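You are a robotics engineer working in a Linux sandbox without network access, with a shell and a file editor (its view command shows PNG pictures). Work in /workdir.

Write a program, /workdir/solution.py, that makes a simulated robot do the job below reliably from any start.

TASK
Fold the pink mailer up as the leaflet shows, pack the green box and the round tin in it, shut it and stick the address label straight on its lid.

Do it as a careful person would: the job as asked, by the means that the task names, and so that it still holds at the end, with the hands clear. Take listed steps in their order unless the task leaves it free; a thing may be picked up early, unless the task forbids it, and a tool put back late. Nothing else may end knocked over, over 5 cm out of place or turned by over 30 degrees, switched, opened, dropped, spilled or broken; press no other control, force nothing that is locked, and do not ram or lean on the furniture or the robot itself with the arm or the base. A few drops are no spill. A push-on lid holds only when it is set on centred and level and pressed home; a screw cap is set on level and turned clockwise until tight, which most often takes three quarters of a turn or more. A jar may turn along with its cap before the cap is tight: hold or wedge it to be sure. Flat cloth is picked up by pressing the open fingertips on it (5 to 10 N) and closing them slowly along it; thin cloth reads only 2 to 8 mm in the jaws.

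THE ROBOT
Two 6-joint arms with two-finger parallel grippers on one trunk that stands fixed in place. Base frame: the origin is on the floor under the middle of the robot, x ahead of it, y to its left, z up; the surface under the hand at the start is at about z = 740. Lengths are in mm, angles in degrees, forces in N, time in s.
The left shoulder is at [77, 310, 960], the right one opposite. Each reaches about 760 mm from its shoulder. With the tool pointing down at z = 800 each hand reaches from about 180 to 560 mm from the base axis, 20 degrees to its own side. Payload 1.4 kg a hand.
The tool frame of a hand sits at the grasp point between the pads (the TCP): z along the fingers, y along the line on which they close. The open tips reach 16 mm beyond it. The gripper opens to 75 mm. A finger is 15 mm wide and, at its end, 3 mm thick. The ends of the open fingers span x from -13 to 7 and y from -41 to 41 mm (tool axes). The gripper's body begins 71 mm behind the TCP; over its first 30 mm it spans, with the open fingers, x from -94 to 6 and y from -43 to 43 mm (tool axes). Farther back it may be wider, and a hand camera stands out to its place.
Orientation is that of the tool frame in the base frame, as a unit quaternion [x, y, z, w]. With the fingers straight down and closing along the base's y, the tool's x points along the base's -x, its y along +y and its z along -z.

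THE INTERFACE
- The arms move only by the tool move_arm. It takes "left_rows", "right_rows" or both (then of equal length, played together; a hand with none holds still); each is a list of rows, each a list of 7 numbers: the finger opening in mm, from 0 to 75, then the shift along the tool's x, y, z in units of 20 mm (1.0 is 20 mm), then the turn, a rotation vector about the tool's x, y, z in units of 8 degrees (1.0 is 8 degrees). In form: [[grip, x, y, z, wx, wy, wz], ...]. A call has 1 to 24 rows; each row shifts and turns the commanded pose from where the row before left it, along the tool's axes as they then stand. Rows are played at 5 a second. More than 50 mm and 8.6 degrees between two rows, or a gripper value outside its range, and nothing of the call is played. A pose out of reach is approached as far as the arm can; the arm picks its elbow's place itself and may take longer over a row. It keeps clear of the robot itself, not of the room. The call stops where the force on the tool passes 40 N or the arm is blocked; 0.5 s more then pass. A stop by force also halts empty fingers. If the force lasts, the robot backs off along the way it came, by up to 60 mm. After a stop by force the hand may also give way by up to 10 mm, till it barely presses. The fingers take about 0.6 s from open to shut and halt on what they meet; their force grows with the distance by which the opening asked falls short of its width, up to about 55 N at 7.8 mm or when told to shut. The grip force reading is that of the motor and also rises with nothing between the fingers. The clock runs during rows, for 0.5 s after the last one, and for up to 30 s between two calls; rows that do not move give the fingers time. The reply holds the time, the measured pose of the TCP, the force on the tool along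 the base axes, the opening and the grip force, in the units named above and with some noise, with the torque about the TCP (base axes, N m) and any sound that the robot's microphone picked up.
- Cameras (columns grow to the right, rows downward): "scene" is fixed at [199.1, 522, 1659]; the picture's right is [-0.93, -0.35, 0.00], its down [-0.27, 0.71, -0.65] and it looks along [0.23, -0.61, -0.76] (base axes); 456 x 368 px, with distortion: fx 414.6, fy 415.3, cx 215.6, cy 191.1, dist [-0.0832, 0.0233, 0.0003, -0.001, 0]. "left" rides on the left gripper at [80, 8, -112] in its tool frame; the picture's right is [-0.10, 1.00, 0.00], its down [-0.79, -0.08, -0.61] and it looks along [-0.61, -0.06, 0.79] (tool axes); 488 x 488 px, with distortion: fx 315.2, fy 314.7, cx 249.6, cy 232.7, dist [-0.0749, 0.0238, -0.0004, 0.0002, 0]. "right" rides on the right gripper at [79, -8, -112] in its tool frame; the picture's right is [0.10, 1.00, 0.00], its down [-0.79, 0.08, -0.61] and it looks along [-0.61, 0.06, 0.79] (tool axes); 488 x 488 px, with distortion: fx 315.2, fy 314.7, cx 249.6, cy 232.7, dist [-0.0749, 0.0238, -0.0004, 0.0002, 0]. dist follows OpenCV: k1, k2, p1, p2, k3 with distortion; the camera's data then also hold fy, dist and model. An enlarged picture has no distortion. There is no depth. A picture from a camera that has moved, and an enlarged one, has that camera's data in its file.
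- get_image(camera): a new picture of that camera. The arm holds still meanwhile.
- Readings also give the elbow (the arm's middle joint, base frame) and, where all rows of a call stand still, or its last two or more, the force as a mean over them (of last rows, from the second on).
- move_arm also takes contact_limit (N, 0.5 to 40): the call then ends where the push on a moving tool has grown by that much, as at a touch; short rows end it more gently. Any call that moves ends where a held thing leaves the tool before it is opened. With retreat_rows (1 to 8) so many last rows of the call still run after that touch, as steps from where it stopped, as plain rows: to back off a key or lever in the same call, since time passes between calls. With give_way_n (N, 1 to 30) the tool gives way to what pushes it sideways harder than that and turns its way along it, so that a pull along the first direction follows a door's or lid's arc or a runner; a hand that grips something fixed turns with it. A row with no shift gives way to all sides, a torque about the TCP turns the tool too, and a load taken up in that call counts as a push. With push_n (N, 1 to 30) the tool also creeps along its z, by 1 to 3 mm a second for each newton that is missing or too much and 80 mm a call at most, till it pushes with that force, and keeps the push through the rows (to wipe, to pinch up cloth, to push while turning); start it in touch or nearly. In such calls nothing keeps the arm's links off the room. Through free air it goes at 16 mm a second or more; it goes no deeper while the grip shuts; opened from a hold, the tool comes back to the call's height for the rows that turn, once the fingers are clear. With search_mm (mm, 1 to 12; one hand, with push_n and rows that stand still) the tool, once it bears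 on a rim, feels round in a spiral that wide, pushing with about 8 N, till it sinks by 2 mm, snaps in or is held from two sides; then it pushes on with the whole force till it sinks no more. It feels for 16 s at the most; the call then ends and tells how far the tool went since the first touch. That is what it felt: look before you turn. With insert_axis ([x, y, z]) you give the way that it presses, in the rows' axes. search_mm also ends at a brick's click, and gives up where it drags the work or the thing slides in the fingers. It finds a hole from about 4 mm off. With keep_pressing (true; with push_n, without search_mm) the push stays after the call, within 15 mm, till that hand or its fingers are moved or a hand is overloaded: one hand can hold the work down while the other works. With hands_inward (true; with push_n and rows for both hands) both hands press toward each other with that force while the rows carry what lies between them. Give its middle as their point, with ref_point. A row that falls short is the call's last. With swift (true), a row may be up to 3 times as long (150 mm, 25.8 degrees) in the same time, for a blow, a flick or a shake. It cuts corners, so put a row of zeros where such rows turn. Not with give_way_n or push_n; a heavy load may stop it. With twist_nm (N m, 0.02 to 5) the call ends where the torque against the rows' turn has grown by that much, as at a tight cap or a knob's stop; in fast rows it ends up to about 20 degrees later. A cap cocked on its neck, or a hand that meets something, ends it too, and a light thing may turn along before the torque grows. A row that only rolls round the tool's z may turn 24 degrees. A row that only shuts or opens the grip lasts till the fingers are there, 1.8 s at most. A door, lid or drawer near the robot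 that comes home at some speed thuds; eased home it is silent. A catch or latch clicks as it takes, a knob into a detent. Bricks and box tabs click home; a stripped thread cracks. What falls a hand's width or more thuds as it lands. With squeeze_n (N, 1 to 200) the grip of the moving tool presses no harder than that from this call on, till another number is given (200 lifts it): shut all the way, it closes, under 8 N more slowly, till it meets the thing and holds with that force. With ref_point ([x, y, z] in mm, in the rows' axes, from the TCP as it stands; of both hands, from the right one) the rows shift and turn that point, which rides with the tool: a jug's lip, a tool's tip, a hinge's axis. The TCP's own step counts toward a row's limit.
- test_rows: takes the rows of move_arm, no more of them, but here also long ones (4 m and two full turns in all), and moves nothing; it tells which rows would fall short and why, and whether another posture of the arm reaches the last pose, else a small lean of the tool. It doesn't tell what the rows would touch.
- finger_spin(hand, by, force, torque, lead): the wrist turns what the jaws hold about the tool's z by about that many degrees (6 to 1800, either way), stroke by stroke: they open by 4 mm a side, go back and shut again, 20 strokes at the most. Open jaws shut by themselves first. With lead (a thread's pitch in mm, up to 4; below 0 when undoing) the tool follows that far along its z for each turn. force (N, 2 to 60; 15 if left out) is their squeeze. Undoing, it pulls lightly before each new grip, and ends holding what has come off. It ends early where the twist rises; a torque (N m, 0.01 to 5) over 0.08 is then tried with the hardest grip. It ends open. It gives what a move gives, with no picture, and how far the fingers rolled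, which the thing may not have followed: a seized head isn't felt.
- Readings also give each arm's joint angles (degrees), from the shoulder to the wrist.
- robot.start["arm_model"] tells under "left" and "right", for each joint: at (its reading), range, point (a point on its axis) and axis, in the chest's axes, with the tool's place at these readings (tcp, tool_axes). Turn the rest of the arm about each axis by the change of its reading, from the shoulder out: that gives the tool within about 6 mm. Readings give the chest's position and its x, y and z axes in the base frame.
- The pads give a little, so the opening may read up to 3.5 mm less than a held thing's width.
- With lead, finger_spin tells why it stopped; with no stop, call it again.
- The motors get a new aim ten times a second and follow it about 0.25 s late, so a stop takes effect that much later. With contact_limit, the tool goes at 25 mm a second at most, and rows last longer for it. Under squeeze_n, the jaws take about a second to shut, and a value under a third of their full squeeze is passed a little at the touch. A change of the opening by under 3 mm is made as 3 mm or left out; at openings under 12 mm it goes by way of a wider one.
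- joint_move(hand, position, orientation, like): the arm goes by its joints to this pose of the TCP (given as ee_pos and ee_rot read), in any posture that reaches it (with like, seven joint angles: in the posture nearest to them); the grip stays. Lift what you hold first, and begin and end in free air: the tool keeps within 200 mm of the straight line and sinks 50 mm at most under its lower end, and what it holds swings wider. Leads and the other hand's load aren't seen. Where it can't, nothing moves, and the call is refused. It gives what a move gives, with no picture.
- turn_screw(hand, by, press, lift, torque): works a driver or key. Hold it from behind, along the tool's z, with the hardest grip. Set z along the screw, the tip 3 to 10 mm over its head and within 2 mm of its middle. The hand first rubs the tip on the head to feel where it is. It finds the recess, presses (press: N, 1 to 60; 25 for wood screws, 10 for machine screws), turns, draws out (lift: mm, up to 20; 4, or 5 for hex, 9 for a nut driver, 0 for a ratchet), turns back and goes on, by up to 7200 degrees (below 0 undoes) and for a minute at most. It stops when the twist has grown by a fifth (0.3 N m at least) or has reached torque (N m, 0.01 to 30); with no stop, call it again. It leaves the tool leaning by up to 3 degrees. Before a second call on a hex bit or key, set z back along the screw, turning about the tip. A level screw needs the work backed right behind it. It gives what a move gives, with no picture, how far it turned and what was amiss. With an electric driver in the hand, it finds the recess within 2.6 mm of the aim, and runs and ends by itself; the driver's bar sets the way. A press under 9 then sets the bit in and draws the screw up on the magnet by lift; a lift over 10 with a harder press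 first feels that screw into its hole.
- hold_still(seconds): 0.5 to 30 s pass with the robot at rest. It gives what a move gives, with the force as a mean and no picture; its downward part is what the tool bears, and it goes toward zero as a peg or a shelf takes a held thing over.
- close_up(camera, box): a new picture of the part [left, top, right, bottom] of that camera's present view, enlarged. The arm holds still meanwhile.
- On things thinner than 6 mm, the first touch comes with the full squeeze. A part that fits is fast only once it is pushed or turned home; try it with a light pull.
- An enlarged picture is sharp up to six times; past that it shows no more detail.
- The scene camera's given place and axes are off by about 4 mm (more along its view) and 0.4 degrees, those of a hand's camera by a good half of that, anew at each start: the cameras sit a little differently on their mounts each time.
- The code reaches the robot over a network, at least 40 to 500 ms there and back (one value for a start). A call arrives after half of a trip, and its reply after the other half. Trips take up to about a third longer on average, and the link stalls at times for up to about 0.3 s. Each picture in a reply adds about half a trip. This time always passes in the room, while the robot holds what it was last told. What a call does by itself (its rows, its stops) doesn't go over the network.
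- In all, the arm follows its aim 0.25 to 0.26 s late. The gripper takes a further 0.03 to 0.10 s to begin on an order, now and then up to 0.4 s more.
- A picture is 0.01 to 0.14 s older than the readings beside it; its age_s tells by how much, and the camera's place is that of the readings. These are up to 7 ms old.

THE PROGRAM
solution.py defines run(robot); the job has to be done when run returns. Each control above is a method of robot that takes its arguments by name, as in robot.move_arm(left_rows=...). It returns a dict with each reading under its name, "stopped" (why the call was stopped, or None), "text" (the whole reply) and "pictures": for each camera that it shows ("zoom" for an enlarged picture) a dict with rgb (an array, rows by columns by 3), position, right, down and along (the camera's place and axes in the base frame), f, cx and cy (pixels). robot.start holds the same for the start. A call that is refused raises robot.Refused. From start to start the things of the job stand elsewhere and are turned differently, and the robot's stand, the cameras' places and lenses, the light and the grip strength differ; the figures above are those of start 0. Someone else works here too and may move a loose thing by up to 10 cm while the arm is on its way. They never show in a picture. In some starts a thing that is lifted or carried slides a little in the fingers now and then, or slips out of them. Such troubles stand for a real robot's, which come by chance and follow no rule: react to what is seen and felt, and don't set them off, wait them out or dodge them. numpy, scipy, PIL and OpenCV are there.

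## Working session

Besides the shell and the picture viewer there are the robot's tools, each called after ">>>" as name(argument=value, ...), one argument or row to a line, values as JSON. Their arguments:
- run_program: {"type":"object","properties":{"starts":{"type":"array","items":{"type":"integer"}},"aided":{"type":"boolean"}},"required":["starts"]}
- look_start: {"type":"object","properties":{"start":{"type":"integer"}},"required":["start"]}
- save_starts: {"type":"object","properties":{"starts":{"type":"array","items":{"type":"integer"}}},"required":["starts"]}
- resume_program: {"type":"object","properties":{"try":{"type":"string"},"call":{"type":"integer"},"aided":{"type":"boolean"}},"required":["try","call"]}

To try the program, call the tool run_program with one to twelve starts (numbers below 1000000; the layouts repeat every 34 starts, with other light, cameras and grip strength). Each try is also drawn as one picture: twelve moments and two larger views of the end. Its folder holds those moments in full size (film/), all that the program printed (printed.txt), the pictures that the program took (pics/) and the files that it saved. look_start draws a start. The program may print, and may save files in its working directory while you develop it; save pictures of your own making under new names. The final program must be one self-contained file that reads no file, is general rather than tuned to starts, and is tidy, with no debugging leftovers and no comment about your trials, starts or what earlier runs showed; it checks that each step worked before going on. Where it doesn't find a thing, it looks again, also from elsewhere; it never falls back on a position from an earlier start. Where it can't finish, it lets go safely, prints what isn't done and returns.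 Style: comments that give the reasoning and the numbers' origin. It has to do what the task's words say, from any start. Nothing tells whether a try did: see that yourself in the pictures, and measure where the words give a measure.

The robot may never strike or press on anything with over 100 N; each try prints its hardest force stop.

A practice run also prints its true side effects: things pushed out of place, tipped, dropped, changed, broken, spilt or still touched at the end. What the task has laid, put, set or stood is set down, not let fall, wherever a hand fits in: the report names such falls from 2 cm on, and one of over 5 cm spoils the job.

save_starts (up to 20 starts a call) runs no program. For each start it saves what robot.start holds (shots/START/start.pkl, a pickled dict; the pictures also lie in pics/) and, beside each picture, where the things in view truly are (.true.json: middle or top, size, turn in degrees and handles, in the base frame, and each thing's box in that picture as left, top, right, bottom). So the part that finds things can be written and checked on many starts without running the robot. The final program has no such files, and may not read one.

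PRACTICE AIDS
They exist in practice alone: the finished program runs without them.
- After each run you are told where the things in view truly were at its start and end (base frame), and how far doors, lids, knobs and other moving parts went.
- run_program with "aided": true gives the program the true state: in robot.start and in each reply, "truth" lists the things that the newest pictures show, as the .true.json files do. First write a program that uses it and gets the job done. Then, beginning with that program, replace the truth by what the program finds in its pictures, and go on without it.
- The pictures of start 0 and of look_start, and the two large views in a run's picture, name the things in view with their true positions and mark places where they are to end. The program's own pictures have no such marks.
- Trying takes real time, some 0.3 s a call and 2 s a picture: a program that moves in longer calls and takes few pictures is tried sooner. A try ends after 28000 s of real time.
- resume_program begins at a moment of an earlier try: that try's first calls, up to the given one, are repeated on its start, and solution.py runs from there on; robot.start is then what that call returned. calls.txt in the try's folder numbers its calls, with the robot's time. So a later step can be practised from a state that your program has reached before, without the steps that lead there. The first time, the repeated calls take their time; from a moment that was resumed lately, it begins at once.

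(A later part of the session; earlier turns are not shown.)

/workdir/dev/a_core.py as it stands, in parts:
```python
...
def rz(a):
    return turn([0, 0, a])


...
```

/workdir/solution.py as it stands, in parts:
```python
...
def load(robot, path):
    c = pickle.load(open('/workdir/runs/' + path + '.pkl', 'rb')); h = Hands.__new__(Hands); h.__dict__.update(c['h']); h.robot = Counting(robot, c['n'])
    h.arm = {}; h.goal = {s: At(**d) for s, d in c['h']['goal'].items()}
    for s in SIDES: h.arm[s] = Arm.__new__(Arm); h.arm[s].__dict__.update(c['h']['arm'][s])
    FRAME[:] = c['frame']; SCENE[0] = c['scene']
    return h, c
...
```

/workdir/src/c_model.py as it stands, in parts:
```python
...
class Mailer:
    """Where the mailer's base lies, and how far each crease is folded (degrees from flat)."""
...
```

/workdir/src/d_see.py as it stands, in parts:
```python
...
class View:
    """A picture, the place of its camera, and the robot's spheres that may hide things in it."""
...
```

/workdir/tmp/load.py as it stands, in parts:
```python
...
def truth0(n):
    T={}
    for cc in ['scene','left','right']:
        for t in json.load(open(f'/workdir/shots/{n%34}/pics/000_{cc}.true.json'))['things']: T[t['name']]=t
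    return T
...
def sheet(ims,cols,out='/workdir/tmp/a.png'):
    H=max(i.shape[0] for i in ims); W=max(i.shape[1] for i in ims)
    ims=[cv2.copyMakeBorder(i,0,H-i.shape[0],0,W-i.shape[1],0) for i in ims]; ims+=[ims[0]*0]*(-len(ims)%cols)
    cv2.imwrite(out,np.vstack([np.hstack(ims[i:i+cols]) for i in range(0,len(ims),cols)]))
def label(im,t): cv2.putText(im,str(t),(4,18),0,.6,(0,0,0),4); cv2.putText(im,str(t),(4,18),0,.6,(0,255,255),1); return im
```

```bash
cd /workdir && for r in 067 068 069 070 071 072 073 074; do echo "=== $r"; awk '/^def run\(robot\)/{f=1} f' runs/${r}_start5/solution.py; done; grep -n -A8 '^def rear' runs/033_start5/solution.py; grep -n -A45 'def pinch(self' runs/033_start5/solution.py | head -60
```

```text
=== 067
def run(robot):
    j=back(robot,'066_start5/s2'); h=j.hands
    K=dict(b=35,v=22,pitch=20); s='right'
    h.move(left=[ontuck(j,'left',0,40,**K),ontuck(j,'left',0,40,out=45,**K),j.at((30,180,230))]); j.look()
    h.move(right=[j.at((20,-130,250),held(-90,20),40),ontuck(j,s,0,40,out=45,**K),ontuck(j,s,0,40,**K)]); 
    h.move(right=[ontuck(j,s,0,0,**K)]*3+[ontuck(j,s,0,0,push=6,**K)],options=dict(squeeze_n=200)); j.look()
    fold_wing(j,'left',115); keep(j,'s0')
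    h.move(right=[ontuck(j,s,t,0,push=5,M=190*min(1,t/15),**K) for t in (10,20,35,50,66)],speed=60); j.note(tuck=66)
    P=dict(v=22,pitch=20)
    h.move(right=[presser(j,s,0,68,64,16,4,100,**P),presser(j,s,0,80,55,24,4.5,100,**P)],speed=50); j.note(tuck=80)
    h.move(right=[presser(j,s,0,t,50,24,5,np.interp(t,[80,125],[100,0]),**P) for t in (90,100,112,124)],speed=50); j.note(tuck=124)
    wait(h,4)
    h.move(right=[presser(j,s,0,t,45,24,0,**P) for t in (110,90,70)]+[j.at((10,-22,230),held(-90,10),60)],speed=80); expect(j,tuck=70); j.look(); keep(j,'s1')
    h.move(right=[ridge(j,s,0,70,0,dg=16,up=25),ridge(j,s,0,72,0,dg=12),ridge(j,s,0,90,0,3,dg=4),ridge(j,s,5,105,0,5)],speed=50); j.note(tuck=105,lid=5)
    for ls in ((15,25,35),(45,55),(62,68),(72,)):
        h.move(right=[ridge(j,s,l,112 if l<65 else 176-l,max(0,l-40),4 if l<65 else 3,b=np.interp(l,[55,80],[38,18])) for l in ls],speed=50); j.note(lid=ls[-1],tuck=min(112,176-ls[-1]))
    keep(j,'s2')
=== 068
def run(robot):
    j=back(robot,'066_start5/s2'); h=j.hands
    K=dict(b=35,v=26,pitch=15); s='right'
    h.move(left=[ontuck(j,'left',0,40,b=34,v=25,pitch=25),ontuck(j,'left',0,40,out=45,b=34,v=25,pitch=25),j.at((30,180,230))]); j.look()
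    h.move(right=[j.at((20,-130,250),held(-90,20),40),ontuck(j,s,0,40,out=45,**K),ontuck(j,s,0,40,**K)]); 
    h.move(right=[ontuck(j,s,0,0,**K)]*3+[ontuck(j,s,0,0,push=6,**K)],options=dict(squeeze_n=200)); j.look()
    fold_wing(j,'left',146); keep(j,'s0')
    def G(t):
        f=min(1,t/16); return ontuck(j,s,t,0,lam=6*f,push=6+5*t/72,fwd=-2*f,M=400*f,**K)
    h.move(right=[G(t) for t in (8,16,30,45)],speed=60); j.note(tuck=45)
    h.move(right=[G(t) for t in (60,72)],speed=60); j.note(tuck=72)
    P=dict(v=26,pitch=15,b=36)
    h.move(right=[presser(j,s,6,76,78,8,11,190,**P),presser(j,s,6,86,76,14,11,190,**P)],speed=50); j.note(tuck=86)
    h.move(right=[presser(j,s,6,t,70,22,11,190,**P) for t in (96,106,116)],speed=50); j.note(tuck=116)
    wait(h,4)
    h.move(right=[presser(j,s,6*f,66+50*f,70,22,11*f,190*f,**P) for f in (.66,.33,0)]+[presser(j,s,0,62,70,30,0,**P|dict(b=80)),j.at((-30,-22,230),held(-90,10),60)],speed=80); expect(j,tuck=65); j.look(); keep(j,'s1')
    if j.mailer.folds['tuck']<52: return
    h.move(right=[ridge(j,s,0,65,0,dg=16,up=25),ridge(j,s,0,66,0,dg=12),ridge(j,s,4,85,0,4,dg=5),ridge(j,s,10,100,0,8,dg=2)],speed=50); j.note(tuck=100,lid=10)
    for ls in ((18,26,35),(45,55),(62,68),(72,)):
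        h.move(right=[ridge(j,s,l,112 if l<65 else 176-l,max(0,l-40),np.interp(l,[15,60],[9,5]),b=np.interp(l,[55,80],[38,18])) for l in ls],speed=50); j.note(lid=ls[-1],tuck=min(112,176-ls[-1]))
    keep(j,'s2')
=== 069
def run(robot):
    j=back(robot,'066_start5/s2'); h=j.hands
    K=dict(b=35,v=26,pitch=15); s='right'
    fold_wing(j,'right',152,hold=4)
    h.move(left=[ontuck(j,'left',0,40,b=34,v=25,pitch=25),ontuck(j,'left',0,40,out=45,b=34,v=25,pitch=25),j.at((30,180,230))])
    h.move(right=[j.at((20,-130,250),held(-90,20),40),ontuck(j,s,0,40,out=45,**K),ontuck(j,s,0,40,**K)]); 
    h.move(right=[ontuck(j,s,0,0,**K)]*3+[ontuck(j,s,0,0,push=6,**K)],options=dict(squeeze_n=200))
    fold_wing(j,'left',152,hold=4)
    def G(t,g=0,k=1,**kw):
        f=min(1,t/16)*k; return ontuck(j,s,t,g,lam=6*f,push=6*k,fwd=-1*f,M=250*f,**K,**kw)
    h.move(right=[G(t) for t in (8,16,30,45,60,74)],speed=60); j.note(tuck=74); wait(h,4)
    h.move(right=[G(60,k=.5),G(45,k=0),G(45,30,0),G(45,30,0,out=40)],speed=80); expect(j,tuck=44,lid=2); j.look(); keep(j,'s0')
    lam=j.mailer.folds['lid']; th=lam+j.mailer.folds['tuck']; L0=-16
    E=lambda *a,**k: edgegrip(j,s,*a,**k)
    h.move(right=[j.at((10,-26,235),held(-90,30),70),E(lam,th,L0,out=45),E(lam,th,L0)],speed=80)
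    h.move(right=[E(lam,th,L0,0)]*5,options=dict(squeeze_n=14)); j.note()
    def F(t): f=min(1,(t-th)/30); return E(lam+(7-lam)*f,t,L0+t-th,0,push=6*min(1,3*f),fwd=-f,M=220*f)
    h.move(right=[F(t) for t in (th+10,th+20,th+35)],speed=60); j.note(tuck=75)
    h.move(right=[F(t) for t in (100,110,121)],speed=60); j.note(tuck=114); wait(h,3)
    h.move(right=[E(5,95,L0+95-th,0,push=4,M=100),E(3,68,L0+68-th,0),E(3,68,L0+68-th),E(3,68,L0+68-th,out=40)],speed=80,options=dict(squeeze_n=200)); expect(j,tuck=65); j.look(); keep(j,'s1')
    if j.mailer.folds['tuck']<55: return
    lam=j.mailer.folds['lid']; tau=j.mailer.folds['tuck']; V=lambda *a,**k: vee(j,s,*a,**k)
    h.move(right=[V(lam,tau,-12,60,up=25),V(lam,tau,-12,60,up=3),V(lam+4,tau+6,-12,60,2.5),V(20,76,-12,60,3.5),V(33,82,-12,60,3.5)],speed=50); j.note(tuck=82,lid=33)
    h.move(right=[V(42,100,-3,55,3),V(50,114,10,48,3)],speed=40); j.note(tuck=114,lid=50)
    h.move(right=[V(62,114,22,48,2.5),V(70,110,25,48,2.5,b=34)],speed=40); j.note(tuck=110,lid=70); keep(j,'s2')
=== 070
def run(robot):
    j=back(robot,'069_start5/s0'); h=j.hands; s='right'
    lam=j.mailer.folds['lid']; tau=j.mailer.folds['tuck']; V=lambda *a,**k: vee2(j,s,*a,**k)
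    h.move(right=[V(lam,tau,5,60,up=30),V(lam,tau,2,60,up=4)],speed=80); j.note()
    h.move(right=[V(6,50,0,60,60,110),V(12,62,0,60,150,200)],speed=40); j.note(tuck=62,lid=12)
    h.move(right=[V(18,76,0,60,230,230)],speed=40); j.note(tuck=76,lid=18)
    h.move(right=[V(25,95,-2,52,250,250)],speed=40); j.note(tuck=95,lid=25); keep(j,'s0')
    h.move(right=[V(32,105,0,None,250,250,.5),V(38,112,3,None,250,250,1)],speed=40); j.note(tuck=112,lid=38)
    h.move(right=[V(50,112,14,None,250,250,1)],speed=40); j.note(tuck=112,lid=50)
    h.move(right=[V(62,112,26,None,250,250,1)],speed=40); j.note(tuck=112,lid=62)
    h.move(right=[V(70,110,30,None,250,250,1)],speed=40); j.note(tuck=110,lid=70); keep(j,'s1')
=== 071
def run(robot):
    j=back(robot,'070_start5/s0'); h=j.hands; s='right'; j.look()
    V=lambda *a,**k: vee2(j,s,*a,b=32,**k); G=34
    h.move(right=[V(28,112,-2,42,220,250,.5),V(34,118,2,G,220,230,1),V(34,118,2,G,220,230,1)],speed=40); j.note(tuck=118,lid=34)
    h.move(right=[V(48,118,16,G,250,200,1)],speed=40); j.note(lid=48)
    h.move(right=[V(60,118,28,G,250,200,1)],speed=40); j.note(lid=60)
    h.move(right=[V(71,116,36,G,250,200,1)],speed=40); j.note(lid=71); keep(j,'s0')
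    L=lambda *a,**k: onlid(j,s,*a,**k)
    h.move(right=[L(72,72,25,48,3.5),L(74,72,5,60,4),L(80,72,-4,60,4)],speed=40); j.note(lid=80,tuck=96)
    h.move(right=[L(90,72,-6,60,7)],speed=40); j.note(lid=90,tuck=90); wait(h,3); keep(j,'s1')
    h.move(right=[L(90,72,-6,60,0),L(90,72,-6,60,0,gap=25),L(90,72,0,60,0,gap=70)],speed=60); j.note(); wait(h,5); j.note(); keep(j,'s2')
=== 072
def run(robot):
    j=back(robot,'071_start5/s2'); h=j.hands; ITEMS.append(1); OBST.pop('label')
    c=(443,-295,815.3); A=lambda *a,**k: LB(c,-13,*a,**k); L=60
    h.move(right=[j.at((-40,-120,170),held(-100,10),30),A(-40,70,40,30),A(-35,2,L,30)])
    if not DRY:
        r=robot.close_up(camera='scene',box=[290,130,400,220]); h.robot.n+=1; cv2.imwrite('leaf.png',r['pictures']['zoom']['rgb'][...,::-1]); log(r.get('truth'))
        shot(h,cam='right')
    h.move(right=[A(12,2,L,30)],speed=60); zoom(j,c,80); shot(h,cam='right'); keep(j,'s0')
    h.move(right=[A(12,3,L,15),A(12,3,L,0),A(12,3,L,0)],options=dict(squeeze_n=200)); zoom(j,c,80); shot(h,cam='right')
    h.move(right=[A(8,25,L,0)],speed=50); zoom(j,c,80); shot(h,cam='right')
    h.move(right=[A(-10,70,L,0)],speed=50); zoom(j,vec(*c)+[-20,0,40],80); shot(h,cam='right'); keep(j,'s1')
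    j.look()
    B=lambda *a,**k: LB(j.mailer.at(0,0,61),np.degrees(np.arctan2(j.mailer.R[1,0],j.mailer.R[0,0])),*a,**k)
    h.move(right=[B(12,85,L,0),B(12,60,L,0)]); zoom(j,j.mailer.at(0,0,90),90); shot(h,cam='right'); keep(j,'s2')
    if DRY: h.move(right=[B(12,3,L,0)])
=== 073
def run(robot):
    j=back(robot,'072_start5/s2'); h=j.hands; ITEMS.append(1); OBST.pop('label'); L=60
    c=j.mailer.at(1,0,58.5); B=lambda *a,**k: LB(c,np.degrees(np.arctan2(j.mailer.R[1,0],j.mailer.R[0,0])),*a,**k)
    def Z(): zoom(j,c+[-10,0,10],70)
    h.move(right=[B(25,50,L,0),B(24,38,L,0)],speed=50); Z()
    h.move(right=[B(17,22,L,0)],speed=40); Z()
    h.move(right=[B(13,8,L,0),B(12,3,L,0)],speed=40); Z(); shot(h,cam='right'); keep(j,'s0')
    h.move(right=[B(15,8,L,12),B(15,8,L,12),B(15,8,L,12)],speed=40); Z(); shot(h,cam='right')
    h.move(right=[B(4,9,L,12)],speed=30); Z()
    h.move(right=[B(-12,11,L,12)],speed=30); Z(); shot(h,cam='right')
    h.move(right=[B(-20,30,L,12)],speed=50); Z(); keep(j,'s1')
=== 074
def run(robot):
    j=back(robot,'073_start5/s0'); h=j.hands; ITEMS.append(1); OBST.pop('label'); L=60
    c=j.mailer.at(1,0,58.5); B=lambda *a,**k: LB(c,np.degrees(np.arctan2(j.mailer.R[1,0],j.mailer.R[0,0])),*a,**k)
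    def Z(): zoom(j,c+[-10,0,10],70)
    P=lambda u,v,z,g,f=0,p=6: j.at((u,v,58.5+z),held(90,p),g,(0,0,-f))
    h.move(left=[P(18,60,90,26),P(18,0,25,26)]); h.move(left=[P(18,0,0,26),P(18,0,0,26,8)],speed=40); Z()
    h.move(right=[B(15,8,L,12),B(15,8,L,12),B(15,8,L,12)],speed=40); Z(); keep(j,'s0')
    h.move(right=[B(4,9,L,12)],speed=30); Z()
    h.move(right=[B(-8,10,L,12)],speed=30); Z(); shot(h,cam='right')
    h.move(right=[B(-20,14,L,12)],speed=30); Z()
    h.move(right=[B(-20,50,50,12)],speed=50); Z(); keep(j,'s1')
634:def rear(j,B,L,s,plane,g,v,p,f=0,gap=0,d=86):
635-    R=held(90,p,plane-90); up=w_(plane); n=vec(sind(plane),0,-cosd(plane))
636-    e=vec(54,v,1.4)+58*w_(B)+d*w_(L)
637-    return j.at(e+n*(gap-g/2)-up*s,R,g,(-f,0,0))
638-def run(robot):
639-    j=job(robot); h=j.hands
640-    a,b=j.hold_base('right',-20,-65,pitch=30)
641-    h.move(right=a[:1],left=[j.at((70,140,120),held(90,5),75)])
642-    h.move(right=a[1:]); h.move(right=b,speed=40)
379:    def pinch(self, side, panel, inner, edge, az, pitch, lean=48, press=26, squeeze=11):
380-        """Starts a crease with one hand. One fingertip presses the base at `inner`, the other
381-        squeezes the panel's edge at `edge`, and the hand leans over the first fingertip, so that
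382-        friction lifts the edge."""
383-        hinge, out = PANELS[panel][1:3]
384-        axis, inner = cross(out, UP), vec(*inner, CARD)
385-        start = self.mailer.folds[panel]
386-        if "top" in panel:
387-            start += self.mailer.folds[panel.replace("top", "inner")]
388-            hinge = hinge + 3.4 * out
389-
390-        def rim(angle):
391-            return hinge + turn(axis * angle) @ (vec(*edge, CARD / 2) - hinge)
392-
393-        across = unit((rim(start) - inner) * [1, 1, 0])
394-        x = cross(UP, across)
395-        x *= np.sign(x @ [cosd(az), sind(az), 0])
396-        upright = turn(axis * -1.5) @ held(np.degrees(np.arctan2(x[1], x[0])), pitch)
397-        above = rim(start)[2] - 0.3  # how far up the outer finger the edge lies
398-        middle = inner + 37.5 * across
399-        hold = vec(0, 0, -press)
400-        self.hands.move(**{side: [self.at(middle + [0, 0, above + 25], upright, 75), self.at(middle + [0, 0, 8])]},
401-                        options=dict(squeeze_n=200))
402-        down = self.at(middle - [0, 0, 5], upright, 75, hold, cross(-25 * across, hold))
403-        self.hands.move(**{side: [self.at(middle - [0, 0, 7]), down]}, speed=40)
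404-        self.hands.move(**{side: [At(down.tip, down.R, 45, down.push, down.twist)] * 4}, options=dict(squeeze_n=squeeze))
405-        way = []
406-        for angle in np.arange(start + 2, 135, 4.0):
407-            span = rim(angle) - inner
408-            flat = np.hypot(span @ out, span[2])
409-            tilt = np.degrees(np.arctan2(span[2], span @ out) - np.arcsin((above - 1.2) / flat))
410-            if tilt > lean:
411-                break
412-            Q = turn(axis * tilt)
413-            middle = inner + Q @ across * (span @ (Q @ across)) / 2
414-            lift = 2 * turn(axis * angle) @ UP
415-            way.append(self.at(middle - [0, 0, 2], Q @ upright, 30, hold, cross(inner - middle, hold) + cross(span, lift)))
416-        for first in range(0, len(way), self.chunk):
417-            self.hands.move(**{side: way[first:first + self.chunk]}, speed=40)
418-            self.note()
419-        # Lean back the same way and let the card spring back between the fingers.
420-        width = self.hands.width(side)
421-        back = [At(w.tip, w.R, width + (75 - width) * f, w.push, w.twist) for w, f in zip(way[::-2], np.linspace(0, 1, len(way[::-2])))]
422-        self.hands.goal[side].grip = width
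423-        self.hands.move(**{side: back + [down, self.at(middle + [0, 0, 2]), self.at((*middle[:2], 60))]}, options=dict(squeeze_n=200))
424-
```

```bash
cd /workdir && cat tmp/cal.py | head -120; awk '/^def run\(robot\)/{f=1} f' runs/005_start5/solution.py; cat shots/5/pics/000_scene.true.json | python3 -c "
import json,sys
d=json.load(sys.stdin)
for t in d['things']:
    if not t['name'].startswith('pink mailer '): print(t)
"
```

```text
import sys
for f in('base0','kin0','vis0'): exec(open(f'dev/{f}.py').read())
run,sn,o,yaw=sys.argv[1],sys.argv[2],np.array(eval(sys.argv[3])),float(sys.argv[4])
st=pickle.load(open(f'shots/{sn}/start.pkl','rb')); L=pickle.load(open(f'runs/{run}/log.pkl','rb'))
P,N,I=samples(OUT,5); keep=~((np.abs(np.abs(P[:,0])-56)<2)&(np.abs(P[:,1])<137))&~(np.abs(P[:,1])>211); P,N,I=P[keep],N[keep],I[keep]
nout=len(P)
for s in SLOTS:
    p,n,i=samples(s,5,True); P=np.vstack([P,p]);N=np.vstack([N,n]);I=np.r_[I,i+200]
M=rz(yaw); X=np.c_[P,0*P[:,0]]@M.T+o; NX=np.c_[N,0*P[:,0]]@M.T
res=[]; segs={}
for j,l in enumerate(L):
    p=l['pic']; C0,c0=cam(p); pk=pinkness(p['rgb']); H,W=pk.shape
    lvl=np.percentile(pk[pk>25],60); mask=(pk>lvl*.45)
    dark=cv2.erode((p['rgb'].max(2)<90).astype('u1'),np.ones((7,7),'u1')); dark=cv2.dilate(dark,np.ones((13,13),'u1'))
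    def pose(x): return Rot.from_rotvec(x[:3],degrees=True).as_matrix()@C0,c0+x[3:]
    sm=cv2.GaussianBlur(mask.astype('f4'),(0,0),2)
    def score(x):
        C,c=pose(x); a=proj(p,C,c,X[:nout:2]-4*NX[:nout:2]); b=proj(p,C,c,X[:nout:2]+4*NX[:nout:2])
        return (map_coordinates(sm,a.T[::-1],order=0)-map_coordinates(sm,b.T[::-1],order=0,cval=1)).clip(0).sum()
    g=np.arange(-7,7.1,1.4); cand=[np.r_[C0@[a,b,c],0,0,0] for a in g for b in g for c in(-4,0,4)]
    x=max(cand,key=score)
    for rng in(14,10,6,4,2.5,2):
        C,c=pose(x); a=proj(p,C,c,X); t=proj(p,C,c,X+np.cross([0,0,1],NX))-a; n=np.c_[t[:,1],-t[:,0]]; n/=np.linalg.norm(n,axis=1)[:,None]
        n*=np.sign(((proj(p,C,c,X+NX)-a)*n).sum(1))[:,None]
        ts=np.arange(-rng-1,rng+1.01,.25); pts=a[:,None]+ts[None,:,None]*n[:,None]
        v=map_coordinates(p['rgb'][...,0].astype('f4')*.5+pk,pts.reshape(-1,2).T[::-1],order=1).reshape(len(a),-1)
        gr=v[:,:-8]-v[:,8:]; k=gr.argmax(1); gm=gr.max(1)
        w=np.clip(gr-.6*gm[:,None],0,None)*(np.abs(np.arange(gr.shape[1])[None]-k[:,None])<8); d=(w*ts[4:-4]).sum(1)/(w.sum(1)+1e-6)
        ok=(gm>25)&(a.min(1)>3)&(a[:,0]<W-4)&(a[:,1]<H-4)&(map_coordinates(dark,a.T[::-1],order=0)==0)&(map_coordinates(sm,(a-3*n).T[::-1],order=1)>.4)
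        tgt=a+d[:,None]*n
        def r(x):
            C,c=pose(x); return np.r_[((proj(p,C,c,X[ok])-tgt[ok])*n[ok]).sum(1),x[:3]/20,x[3:]/60]
        s=least_squares(r,x,loss='cauchy',f_scale=rng/5); x=s.x
    e=r(x)[:-6]; cov=np.linalg.inv(s.jac.T@s.jac)*.1
    for i,ee,sc in zip(I[ok],e,np.linalg.norm(proj(p,C,c,X+NX)-a,axis=1)[ok]):
        if abs(ee)<2.5: segs.setdefault(i,[]).append(-ee/sc)
    C,c=pose(x); h=l['cam']
    if h!='scene':
        tp=np.array(l['read'][h+'_ee_pos']); dp=c+C@C0.T@(tp-c0)-tp
        res.append(dict(h=h,x=x,C=C,c=c,C0=C0,c0=c0,read=l['read'],cov=cov,n=ok.sum(),e=np.median(abs(e)),X=X[ok],tgt=tgt[ok],nn=n[ok],pic={k:v for k,v in p.items() if k!='rgb'}))
    else: dp=0
    if j%3==0: print(h,ok.sum(),'%.2f'%np.median(abs(e)),x[:3],'cam',x[3:],'tcp',dp,'sd',np.sqrt(np.diag(cov))[3:])
n=len(HALF)
print([(int(i),tuple(OUT[i].round(1).tolist()),round(float(np.median(segs[i]+segs.get(len(OUT)-1-i,[]))),2)) for i in sorted(segs) if i<n-1], [(int(i),round(float(np.median(segs[i])),2)) for i in sorted(segs) if i>=200])
pickle.dump(res,open(f'tmp/res{sn}.pkl','wb'))
def run(robot):
    b=B(robot); rng=np.random.default_rng(1)
    m=[t for t in robot.start['truth'] if t['name']=='pink mailer'][0]; c=np.array(m['centre'])
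    park={'left':([260,400,980],DOWN,75),'right':([260,-400,980],DOWN,75)}
    b.go(**park); b.pic('scene')
    for h,sg in(('right',1),('left',-1)):
        k=Kin(robot.start,h); n=0
        while n<22:
            q0=np.array(b.last[h+'_joint angles'])[Kin.USED]
            p=c+[rng.uniform(-90,130),rng.uniform(-140,140),rng.uniform(70,190)]
            R=Rot.from_rotvec(np.r_[rng.uniform(-40,40,2),0],degrees=True).as_matrix()@rz(sg*rng.uniform(-40,120))@DOWN
            cam=p+R@[80,0,-112]; al=R@[-.45,0,.89]; hit=cam+al*(743-cam[2])/al[2]
            if al[2]>-.65 or np.linalg.norm(hit-c-[40,0,0])>110: continue
            p0,R0=b.cmd[h]; w=Rot.from_matrix(R0.T@R).as_rotvec(); q=q0; ok=True
            if np.linalg.norm(w)>2: continue
            for f in np.linspace(0,1,8)[1:]:
                q,mg=k.ik(p0+(p-p0)*f,R0@Rot.from_rotvec(w*f).as_matrix(),q)
                ok&=mg>4
            if not ok or k.fk(q)[2][4:,0].max()>560: continue
            b.go(**{h:(p,R,75)}); b.pic(h); n+=1
        b.go(**{h:(c+[0,-sg*100,200],DOWN,75)}); b.go(**{h:park[h]})
    b.save()
{'name': 'pink mailer', 'centre': [338.0, -79.0, 741.0], 'size': [176.0, 108.0, 3.0], 'yaw': -88.0, 'tilt': 0, 'foot_top_z': [740.0, 743.0], 'box': [132, 221, 215, 297]}
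{'name': 'green box', 'centre': [502.0, 187.0, 749.0], 'size': [107.0, 42.0, 18.0], 'yaw': -137.0, 'tilt': 0, 'foot_top_z': [740.0, 758.0], 'box': [193, 151, 230, 181]}
{'name': 'round tin', 'centre': [325.0, 218.0, 748.0], 'size': [44.0, 44.0, 17.0], 'yaw': -100.0, 'tilt': 0, 'foot_top_z': [740.0, 757.0], 'box': [127, 164, 144, 180]}
{'name': 'address label', 'centre': [443.0, -295.0, 815.0], 'size': [60.0, 80.0, 0.0], 'yaw': -103.0, 'tilt': 0, 'foot_top_z': [815.0, 816.0], 'box': [242, 282, 301, 316]}
```

```bash
cd /workdir && python3 - <<'E'
exec(open('tmp/load.py').read())
ims=[]
for n in (0,3,5,7,13,19,22,27,31):
    st=pickle.load(open(f'shots/{n}/start.pkl','rb'))
    ims.append(label(cv2.resize(st['pictures']['scene']['rgb'][...,::-1].copy(),None,fx=1.4,fy=1.4,interpolation=cv2.INTER_CUBIC),n))
sheet(ims,3)
for n in range(34):
    T=truth0(n); st=pickle.load(open(f'shots/{n}/start.pkl','rb'))
    g=lambda k:(T[k]['centre'][:2]+[T[k]['yaw']]) if k in T else None
    m=g('pink mailer'); 
    if m: m[2]+=90
    print(n,m,g('green box'),g('round tin'),g('address label'),np.round(st['pictures']['scene']['position']),st['left_ee_pos'],st['right_ee_pos'])
E
```

```text
0 [363.0, -50.0, 19.0] [606.0, 183.0, -89.0] [441.0, 180.0, 122.0] [565.0, -370.0, -96.0] [ 199.  522. 1659.] [270.5, 452.7, 954.1] [343.5, -195.8, 955.4]
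1 [381.0, -84.0, 16.0] [426.0, 186.0, -1.0] [552.0, 274.0, -162.0] [527.0, -247.0, -91.0] [ -26.  923. 1539.] [261.1, 85.1, 1020.1] [292.2, -161.0, 997.4]
2 [346.0, 55.0, 3.0] [425.0, 331.0, 131.0] [609.0, 404.0, -163.0] [477.0, -170.0, -73.0] [-118.  911. 1654.] [280.7, 277.2, 988.4] [266.5, -54.7, 955.8]
3 [308.0, -15.0, -21.0] [514.0, 250.0, 96.0] [596.0, 182.0, -141.0] [483.0, -226.0, -105.0] [ 217.  119. 1829.] [253.2, 476.2, 983.3] [254.1, -98.0, 1007.2]
4 [359.0, -36.0, -9.0] [570.0, 184.0, -32.0] [362.0, 266.0, 51.0] [499.0, -314.0, -103.0] [ 277. -124. 1771.] [316.7, 105.3, 976.7] [316.6, -105.6, 955.3]
5 [338.0, -79.0, 2.0] [502.0, 187.0, -137.0] [325.0, 218.0, -100.0] [443.0, -295.0, -103.0] [ 215. -738. 1363.] [267.0, 65.7, 992.0] [298.3, -150.9, 1004.8]
6 [361.0, 15.0, -12.0] [520.0, 198.0, -87.0] [606.0, 348.0, -98.0] [531.0, -266.0, -78.0] [  89.  967. 1640.] [321.7, 227.8, 1000.6] [317.7, -102.6, 955.5]
7 [248.0, 101.0, 1.0] [447.0, 350.0, 48.0] [390.0, 248.0, -42.0] [369.0, -230.0, -97.0] [ 103. -627. 1401.] [310.7, 241.8, 984.8] [270.8, -43.8, 988.9]
8 [341.0, 7.0, 5.0] [580.0, 238.0, 89.0] [431.0, 259.0, 10.0] [522.0, -184.0, -100.0] [ 314. -988. 1572.] [334.8, 211.9, 955.4] [316.9, -102.3, 955.7]
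9 [269.0, 58.0, 11.0] [514.0, 303.0, -47.0] [415.0, 272.0, 115.0] [431.0, -188.0, -107.0] [ 157. -630. 1322.] [359.7, 238.7, 954.6] [268.8, -50.7, 1001.2]
10 [318.0, -14.0, 29.0] [331.0, 224.0, 104.0] [469.0, 269.0, 65.0] [389.0, -299.0, -103.0] [ 116. -586. 1502.] [363.3, 220.7, 955.2] [264.3, -74.6, 1005.1]
11 [254.0, 8.0, -9.0] [299.0, 326.0, 64.0] [427.0, 235.0, -72.0] [467.0, -218.0, -71.0] [  28.  709. 1388.] [323.3, 229.4, 955.6] [319.4, -88.4, 955.3]
12 [287.0, 158.0, -14.0] [622.0, 277.0, -11.0] [440.0, 356.0, 152.0] [458.0, -166.0, -88.0] [-230. -682. 2169.] [341.4, 379.3, 956.2] [271.8, -26.0, 955.4]
13 [387.0, -132.0, -2.0] [576.0, 78.0, -14.0] [566.0, 206.0, -36.0] [519.0, -357.0, -72.0] [ 179.  527. 1634.] [285.6, 428.7, 954.7] [296.5, -153.9, 980.9]
14 [321.0, -39.0, 4.0] [362.0, 203.0, -12.0] [467.0, 218.0, 32.0] [453.0, -302.0, -99.0] [ 121.  -98. 1742.] [261.6, 462.7, 1017.5] [316.1, -107.4, 955.6]
15 [292.0, 85.0, -9.0] [476.0, 333.0, 50.0] [327.0, 390.0, 110.0] [400.0, -173.0, -104.0] [ 105.  744. 1380.] [278.4, 283.1, 955.2] [272.4, -10.0, 955.1]
16 [367.0, 27.0, 2.0] [564.0, 251.0, -98.0] [359.0, 327.0, -16.0] [520.0, -229.0, -92.0] [  -90. -1242.  1733.] [355.8, 271.5, 955.0] [319.5, -97.7, 955.4]
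17 [341.0, 26.0, -20.0] [685.0, 156.0, 10.0] [513.0, 249.0, -44.0] [522.0, -232.0, -89.0] [ 345. -673. 1446.] [344.3, 192.7, 955.6] [324.2, -78.8, 955.3]
18 [361.0, 5.0, -10.0] [558.0, 310.0, 7.0] [490.0, 207.0, 76.0] [533.0, -210.0, -103.0] [ -32.  923. 1549.] [288.8, 169.2, 993.7] [318.7, -96.9, 955.7]
19 [223.0, 42.0, 22.0] [405.0, 283.0, 177.0] [439.0, 360.0, 42.0] [433.0, -193.0, -108.0] [ 186.   27. 1741.] [295.9, 263.5, 955.3] [272.4, -18.5, 955.5]
20 [311.0, -7.0, -17.0] [494.0, 173.0, 19.0] [612.0, 70.0, 148.0] [498.0, -279.0, -113.0] [ -264. -1467.  2272.] [333.2, 518.8, 954.3] [316.1, -114.7, 955.5]
21 [291.0, -22.0, -6.0] [252.0, 284.0, 143.0] [589.0, 294.0, -122.0] [416.0, -275.0, -101.0] [ 172. -598. 1542.] [347.6, 235.8, 954.8] [321.5, -88.3, 955.1]
22 [263.0, 41.0, -8.0] [448.0, 240.0, -8.0] [383.0, 351.0, 43.0] [470.0, -242.0, -93.0] [  36.  564. 1510.] [289.3, 166.6, 1005.7] [271.3, -28.4, 955.8]
23 [313.0, -69.0, -18.0] [476.0, 231.0, -79.0] [592.0, 221.0, 109.0] [464.0, -284.0, -112.0] [ 146.  109. 1823.] [330.7, 521.5, 955.3] [303.6, -140.2, 982.2]
24 [232.0, 50.0, -2.0] [560.0, 126.0, -105.0] [586.0, 279.0, -111.0] [473.0, -257.0, -61.0] [ 145. -230. 1755.] [354.5, 173.9, 955.3] [312.0, -119.8, 976.1]
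25 [285.0, 62.0, -21.0] [426.0, 304.0, -15.0] [571.0, 246.0, 2.0] [437.0, -203.0, -115.0] [ 202. -653. 1380.] [296.1, 260.5, 1027.7] [322.6, -85.8, 955.5]
26 [415.0, 54.0, 38.0] [658.0, 354.0, 125.0] [374.0, 332.0, 124.0] [570.0, -231.0, -69.0] [  48.  782. 1820.] [329.8, 217.8, 954.9] [271.9, -32.3, 955.2]
27 [245.0, 32.0, 20.0] [495.0, 322.0, -170.0] [565.0, 203.0, -26.0] [394.0, -195.0, -90.0] [ 133.  -85. 1723.] [342.1, 198.8, 975.2] [271.1, -38.7, 955.2]
28 [358.0, -22.0, 31.0] [560.0, 218.0, 161.0] [510.0, 322.0, -63.0] [539.0, -182.0, -86.0] [-115. -393. 1861.] [242.0, 482.5, 1013.5] [313.6, -112.0, 982.2]
29 [343.0, 20.0, 4.0] [640.0, 177.0, 2.0] [502.0, 313.0, 138.0] [569.0, -251.0, -86.0] [ 245. -660. 1429.] [343.7, 198.9, 955.7] [259.8, -87.2, 991.5]
30 [350.0, -115.0, 15.0] [278.0, 175.0, -81.0] [413.0, 131.0, -110.0] [469.0, -290.0, -118.0] [  68.  641. 1334.] [263.2, 65.2, 988.6] [352.9, -178.2, 955.2]
31 [222.0, 97.0, 2.0] [359.0, 336.0, 109.0] [505.0, 323.0, -96.0] [429.0, -215.0, -70.0] [ 150.   18. 1837.] [232.1, 606.2, 956.0] [272.9, -14.1, 954.6]
32 [291.0, -116.0, 17.0] [395.0, 136.0, -163.0] [499.0, 190.0, -150.0] [418.0, -318.0, -84.0] [ 131. -734. 1348.] [283.2, 430.8, 954.1] [323.8, -226.8, 1019.6]
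33 [314.0, 82.0, 14.0] [545.0, 356.0, 40.0] [432.0, 307.0, 48.0] [468.0, -134.0, -117.0] [ 103. 1014. 1610.] [277.8, 281.4, 1000.9] [271.7, -18.9, 955.8]
```

View /workdir/tmp/a.png

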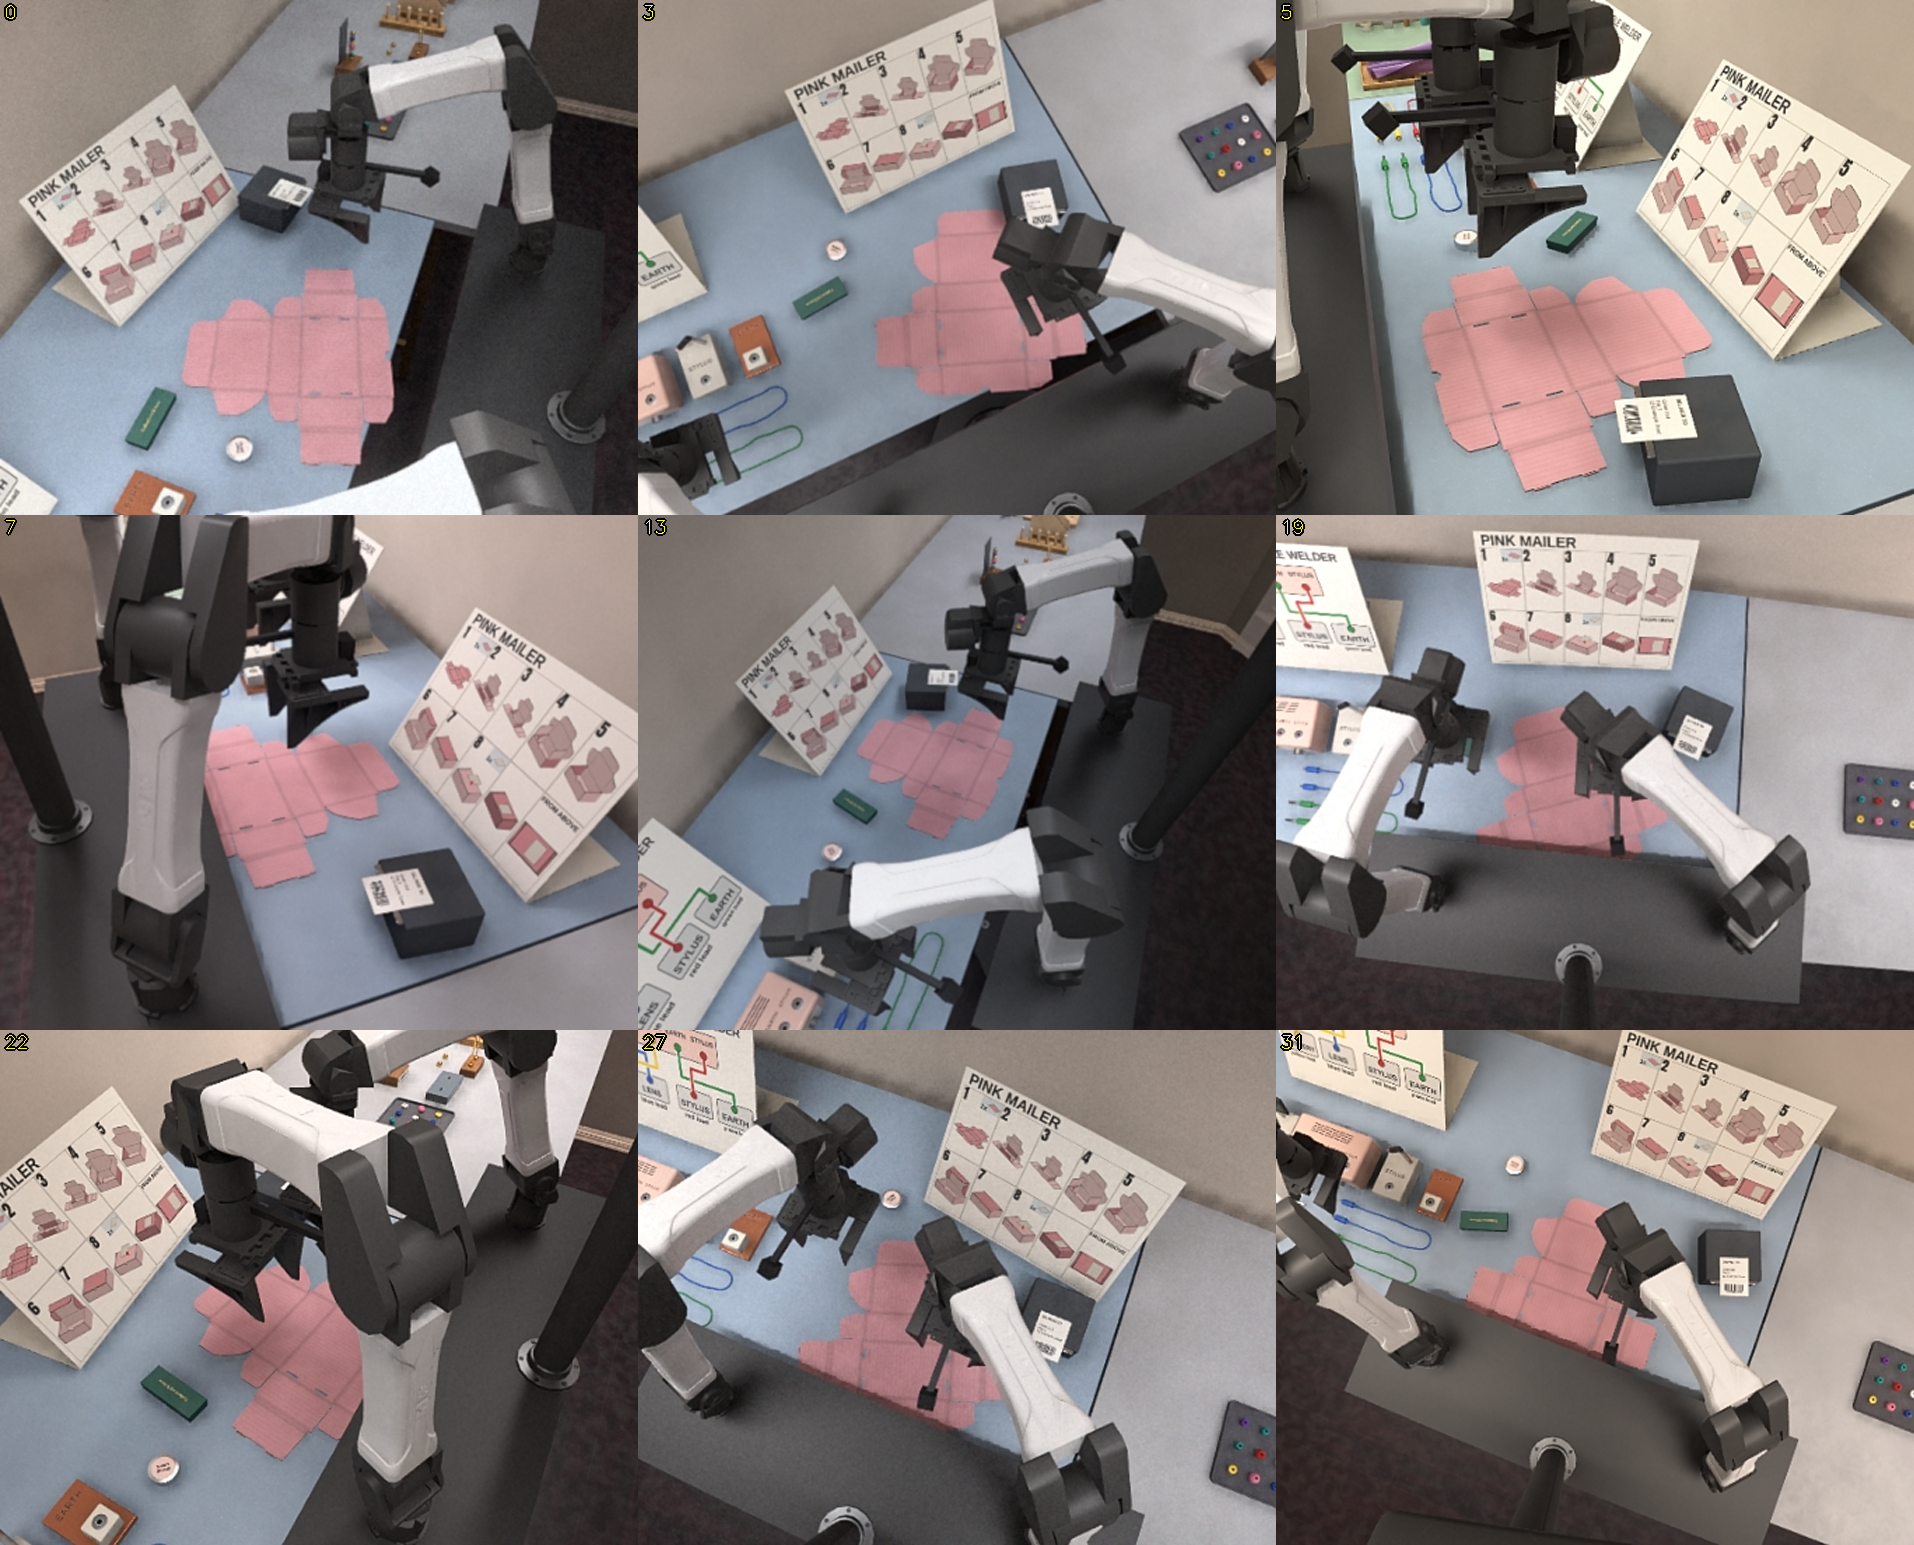

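```bash
cd /workdir && python3 - <<'E'
exec(open('tmp/load.py').read())
for n in range(0,34):
    T=truth0(n); st=pickle.load(open(f'shots/{n}/start.pkl','rb'))
    m=Mailer((*T['pink mailer']['centre'][:2],740),rz(T['pink mailer']['yaw']+90))
    out=[]
    for cam in ('scene','left','right'):
        v=View(st['pictures'][cam],np.zeros((1,4)))
        pk=cv2.erode(v.pink.astype('u1'),np.ones((5,5),'u1'))>0
        if pk.sum()<500: out.append(' '*50); continue
        c=np.median(v.rgb[pk],0)
        ring=(cv2.dilate(pk.astype('u1'),np.ones((31,31),'u1'))>0)&~(cv2.dilate(pk.astype('u1'),np.ones((15,15),'u1'))>0)&(v.rgb.max(2)>90)
        t=np.median(v.rgb[ring],0)
        out.append(f'{c.astype(int)} {t.astype(int)} {t/c}')
    print(n,*out)
print(st['arm_model']['left']['range'],st['chest position'])
E
```

```text
0 [211 154 161] [162 175 191] [0.77 1.14 1.19] [206 149 153] [164 175 188] [0.8  1.17 1.23] [218 155 157] [154 162 173] [0.71 1.05 1.1 ]
1 [231 146 135] [196 181 172] [0.85 1.24 1.28] [213 154 155] [159 171 182] [0.75 1.11 1.17] [230 164 168] [172 182 197] [0.75 1.11 1.17]
2 [173 120 124] [152 157 166] [0.88 1.31 1.34] [187 132 137] [145 154 167] [0.78 1.17 1.22] [177 125 128] [127 139 151] [0.72 1.11 1.18]
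3 [184 132 137] [148 156 168] [0.8  1.18 1.23] [187 133 140] [162 173 188] [0.87 1.3  1.34] [220 166 181] [158 177 204] [0.72 1.07 1.13]
4 [208 151 159] [180 194 213] [0.87 1.28 1.34] [218 172 184] [163 188 211] [0.75 1.09 1.15] [219 155 157] [166 173 184] [0.76 1.12 1.17]
5 [218 156 153] [173 184 187] [0.79 1.18 1.22] [214 154 152] [153 165 172] [0.71 1.07 1.13] [218 159 159] [168 182 192] [0.77 1.14 1.21]
6 [180 137 144] [149 166 180] [0.83 1.21 1.25] [185 138 145] [139 156 173] [0.75 1.13 1.19] [246 188 196] [184 207 228] [0.75 1.1  1.16]
7 [202 142 150] [183 175 177] [0.91 1.23 1.18] [188 142 156] [142 154 174] [0.76 1.08 1.12] [213 160 179] [152 166 195] [0.71 1.04 1.09]
8 [167 119 124] [140 142 151] [0.84 1.19 1.22] [168 118 125] [127 133 145] [0.76 1.13 1.16] [198 136 138] [137 142 152] [0.69 1.04 1.1 ]
9 [169 125 129] [138 148 157] [0.82 1.18 1.22] [159 119 125] [125 135 148] [0.79 1.13 1.18] [192 143 145] [144 162 173] [0.75 1.13 1.19]
10 [187 136 137] [161 155 162] [0.86 1.14 1.18] [189 136 139] [139 150 162] [0.74 1.1  1.17] [173 126 132] [125 136 150] [0.72 1.08 1.14]
11 [180 129 136] [191 185 184] [1.06 1.43 1.35] [168 125 133] [131 144 161] [0.78 1.15 1.21] [175 129 138] [135 148 166] [0.77 1.15 1.2 ]
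12 [177 136 152] [154 181 179] [0.87 1.33 1.18] [174 129 138] [139 156 175] [0.8  1.21 1.27] [203 153 167] [149 168 192] [0.73 1.1  1.15]
13 [164 121 132] [123 135 152] [0.75 1.12 1.15] [168 110 114] [140 156 176] [0.83 1.42 1.54] [205 151 160] [146 161 180] [0.71 1.07 1.12]
14 [219 162 169] [201 192 203] [0.92 1.19 1.2 ] [209 154 161] [161 179 198] [0.77 1.16 1.23] [249 191 199] [179 201 219] [0.72 1.05 1.1 ]
15 [198 142 142] [171 180 183] [0.86 1.27 1.29] [197 143 148] [159 167 181] [0.81 1.17 1.22] [217 161 167] [169 185 201] [0.78 1.15 1.2 ]
16 [224 160 159] [180 184 182] [0.8  1.15 1.14] [210 147 144] [159 165 171] [0.76 1.12 1.19] [221 160 160] [164 174 183] [0.74 1.09 1.14]
17 [173 118 120] [155 149 154] [0.9  1.26 1.28] [197 140 142] [147 158 169] [0.75 1.13 1.19] [188 131 134] [142 147 156] [0.76 1.12 1.16]
18 [186 138 151] [160 177 199] [0.86 1.28 1.32] [171 121 128] [134 145 159] [0.78 1.2  1.24] [187 136 145] [149 160 179] [0.8  1.18 1.23]
19 [184 131 136] [191 178 186] [1.04 1.36 1.37] [195 140 150] [155 163 182] [0.79 1.16 1.21] [234 165 169] [181 189 203] [0.77 1.15 1.2 ]
20 [190 140 142] [142 154 162] [0.75 1.1  1.14] [184  89  84] [152 164 171] [0.83 1.84 2.04] [187 136 132] [142 155 159] [0.76 1.14 1.2 ]
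21 [244 173 170] [200 202 202] [0.82 1.17 1.19] [233 162 158] [178 182 188] [0.76 1.12 1.19] [218 157 157] [173 177 186] [0.79 1.13 1.18]
22 [172 118 121] [161 154 162] [0.94 1.31 1.34] [234 168 170] [190 206 219] [0.81 1.23 1.29] [194 136 141] [161 169 184] [0.83 1.24 1.3 ]
23 [197 141 143] [173 168 170] [0.88 1.19 1.19] [198  72  74] [162 177 196] [0.82 2.46 2.65] [215 153 154] [150 161 172] [0.7  1.05 1.12]
24 [190 134 139] [192 185 188] [1.01 1.38 1.35] [173 123 129] [132 139 153] [0.76 1.13 1.19] [193 138 142] [146 157 170] [0.76 1.14 1.2 ]
25 [194 140 149] [181 174 192] [0.93 1.24 1.29] [234 161 164] [186 188 198] [0.79 1.17 1.21] [200 143 150] [154 164 182] [0.77 1.15 1.21]
26 [170 127 130] [146 164 176] [0.86 1.29 1.35] [181 133 138] [144 154 168] [0.8  1.16 1.22] [182 134 140] [134 148 165] [0.74 1.1  1.18]
27 [173 123 129] [177 169 173] [1.02 1.37 1.34] [209 159 174] [160 183 211] [0.77 1.15 1.21] [241 174 179] [185 198 215] [0.77 1.14 1.2 ]
28 [191 140 144] [139 153 165] [0.73 1.09 1.15] [195 145 151] [150 166 182] [0.77 1.14 1.21] [220 163 169] [162 179 195] [0.74 1.1  1.15]
29 [210 155 159] [171 184 197] [0.81 1.19 1.24] [196 131 128] [153 153 158] [0.78 1.17 1.23] [221 161 166] [165 179 194] [0.75 1.11 1.17]
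30 [166 110 107] [147 136 140] [0.89 1.24 1.31] [186 139 148] [136 152 171] [0.73 1.09 1.16] [175 125 127] [144 153 164] [0.82 1.22 1.29]
31 [197 135 133] [165 164 165] [0.84 1.21 1.24] [198  69  67] [154 160 167] [0.78 2.32 2.49] [234 163 161] [175 179 186] [0.75 1.1  1.16]
32 [188 129 118] [158 159 149] [0.84 1.23 1.26]                                                    [196 142 141] [158 161 166] [0.81 1.13 1.18]
33 [175 128 135] [152 166 183] [0.87 1.3  1.36] [200 144 150] [164 172 189] [0.82 1.19 1.26] [213 155 159] [163 178 192] [0.77 1.15 1.21]
[[-148.0, 173.0], [-88.0, 118.0], [0.0, 0.0], [2.0, 175.0], [-88.0, 88.0], [2.0, 178.0], [-118.0, 118.0]] [-0.1, -0.0, 960.2]
```

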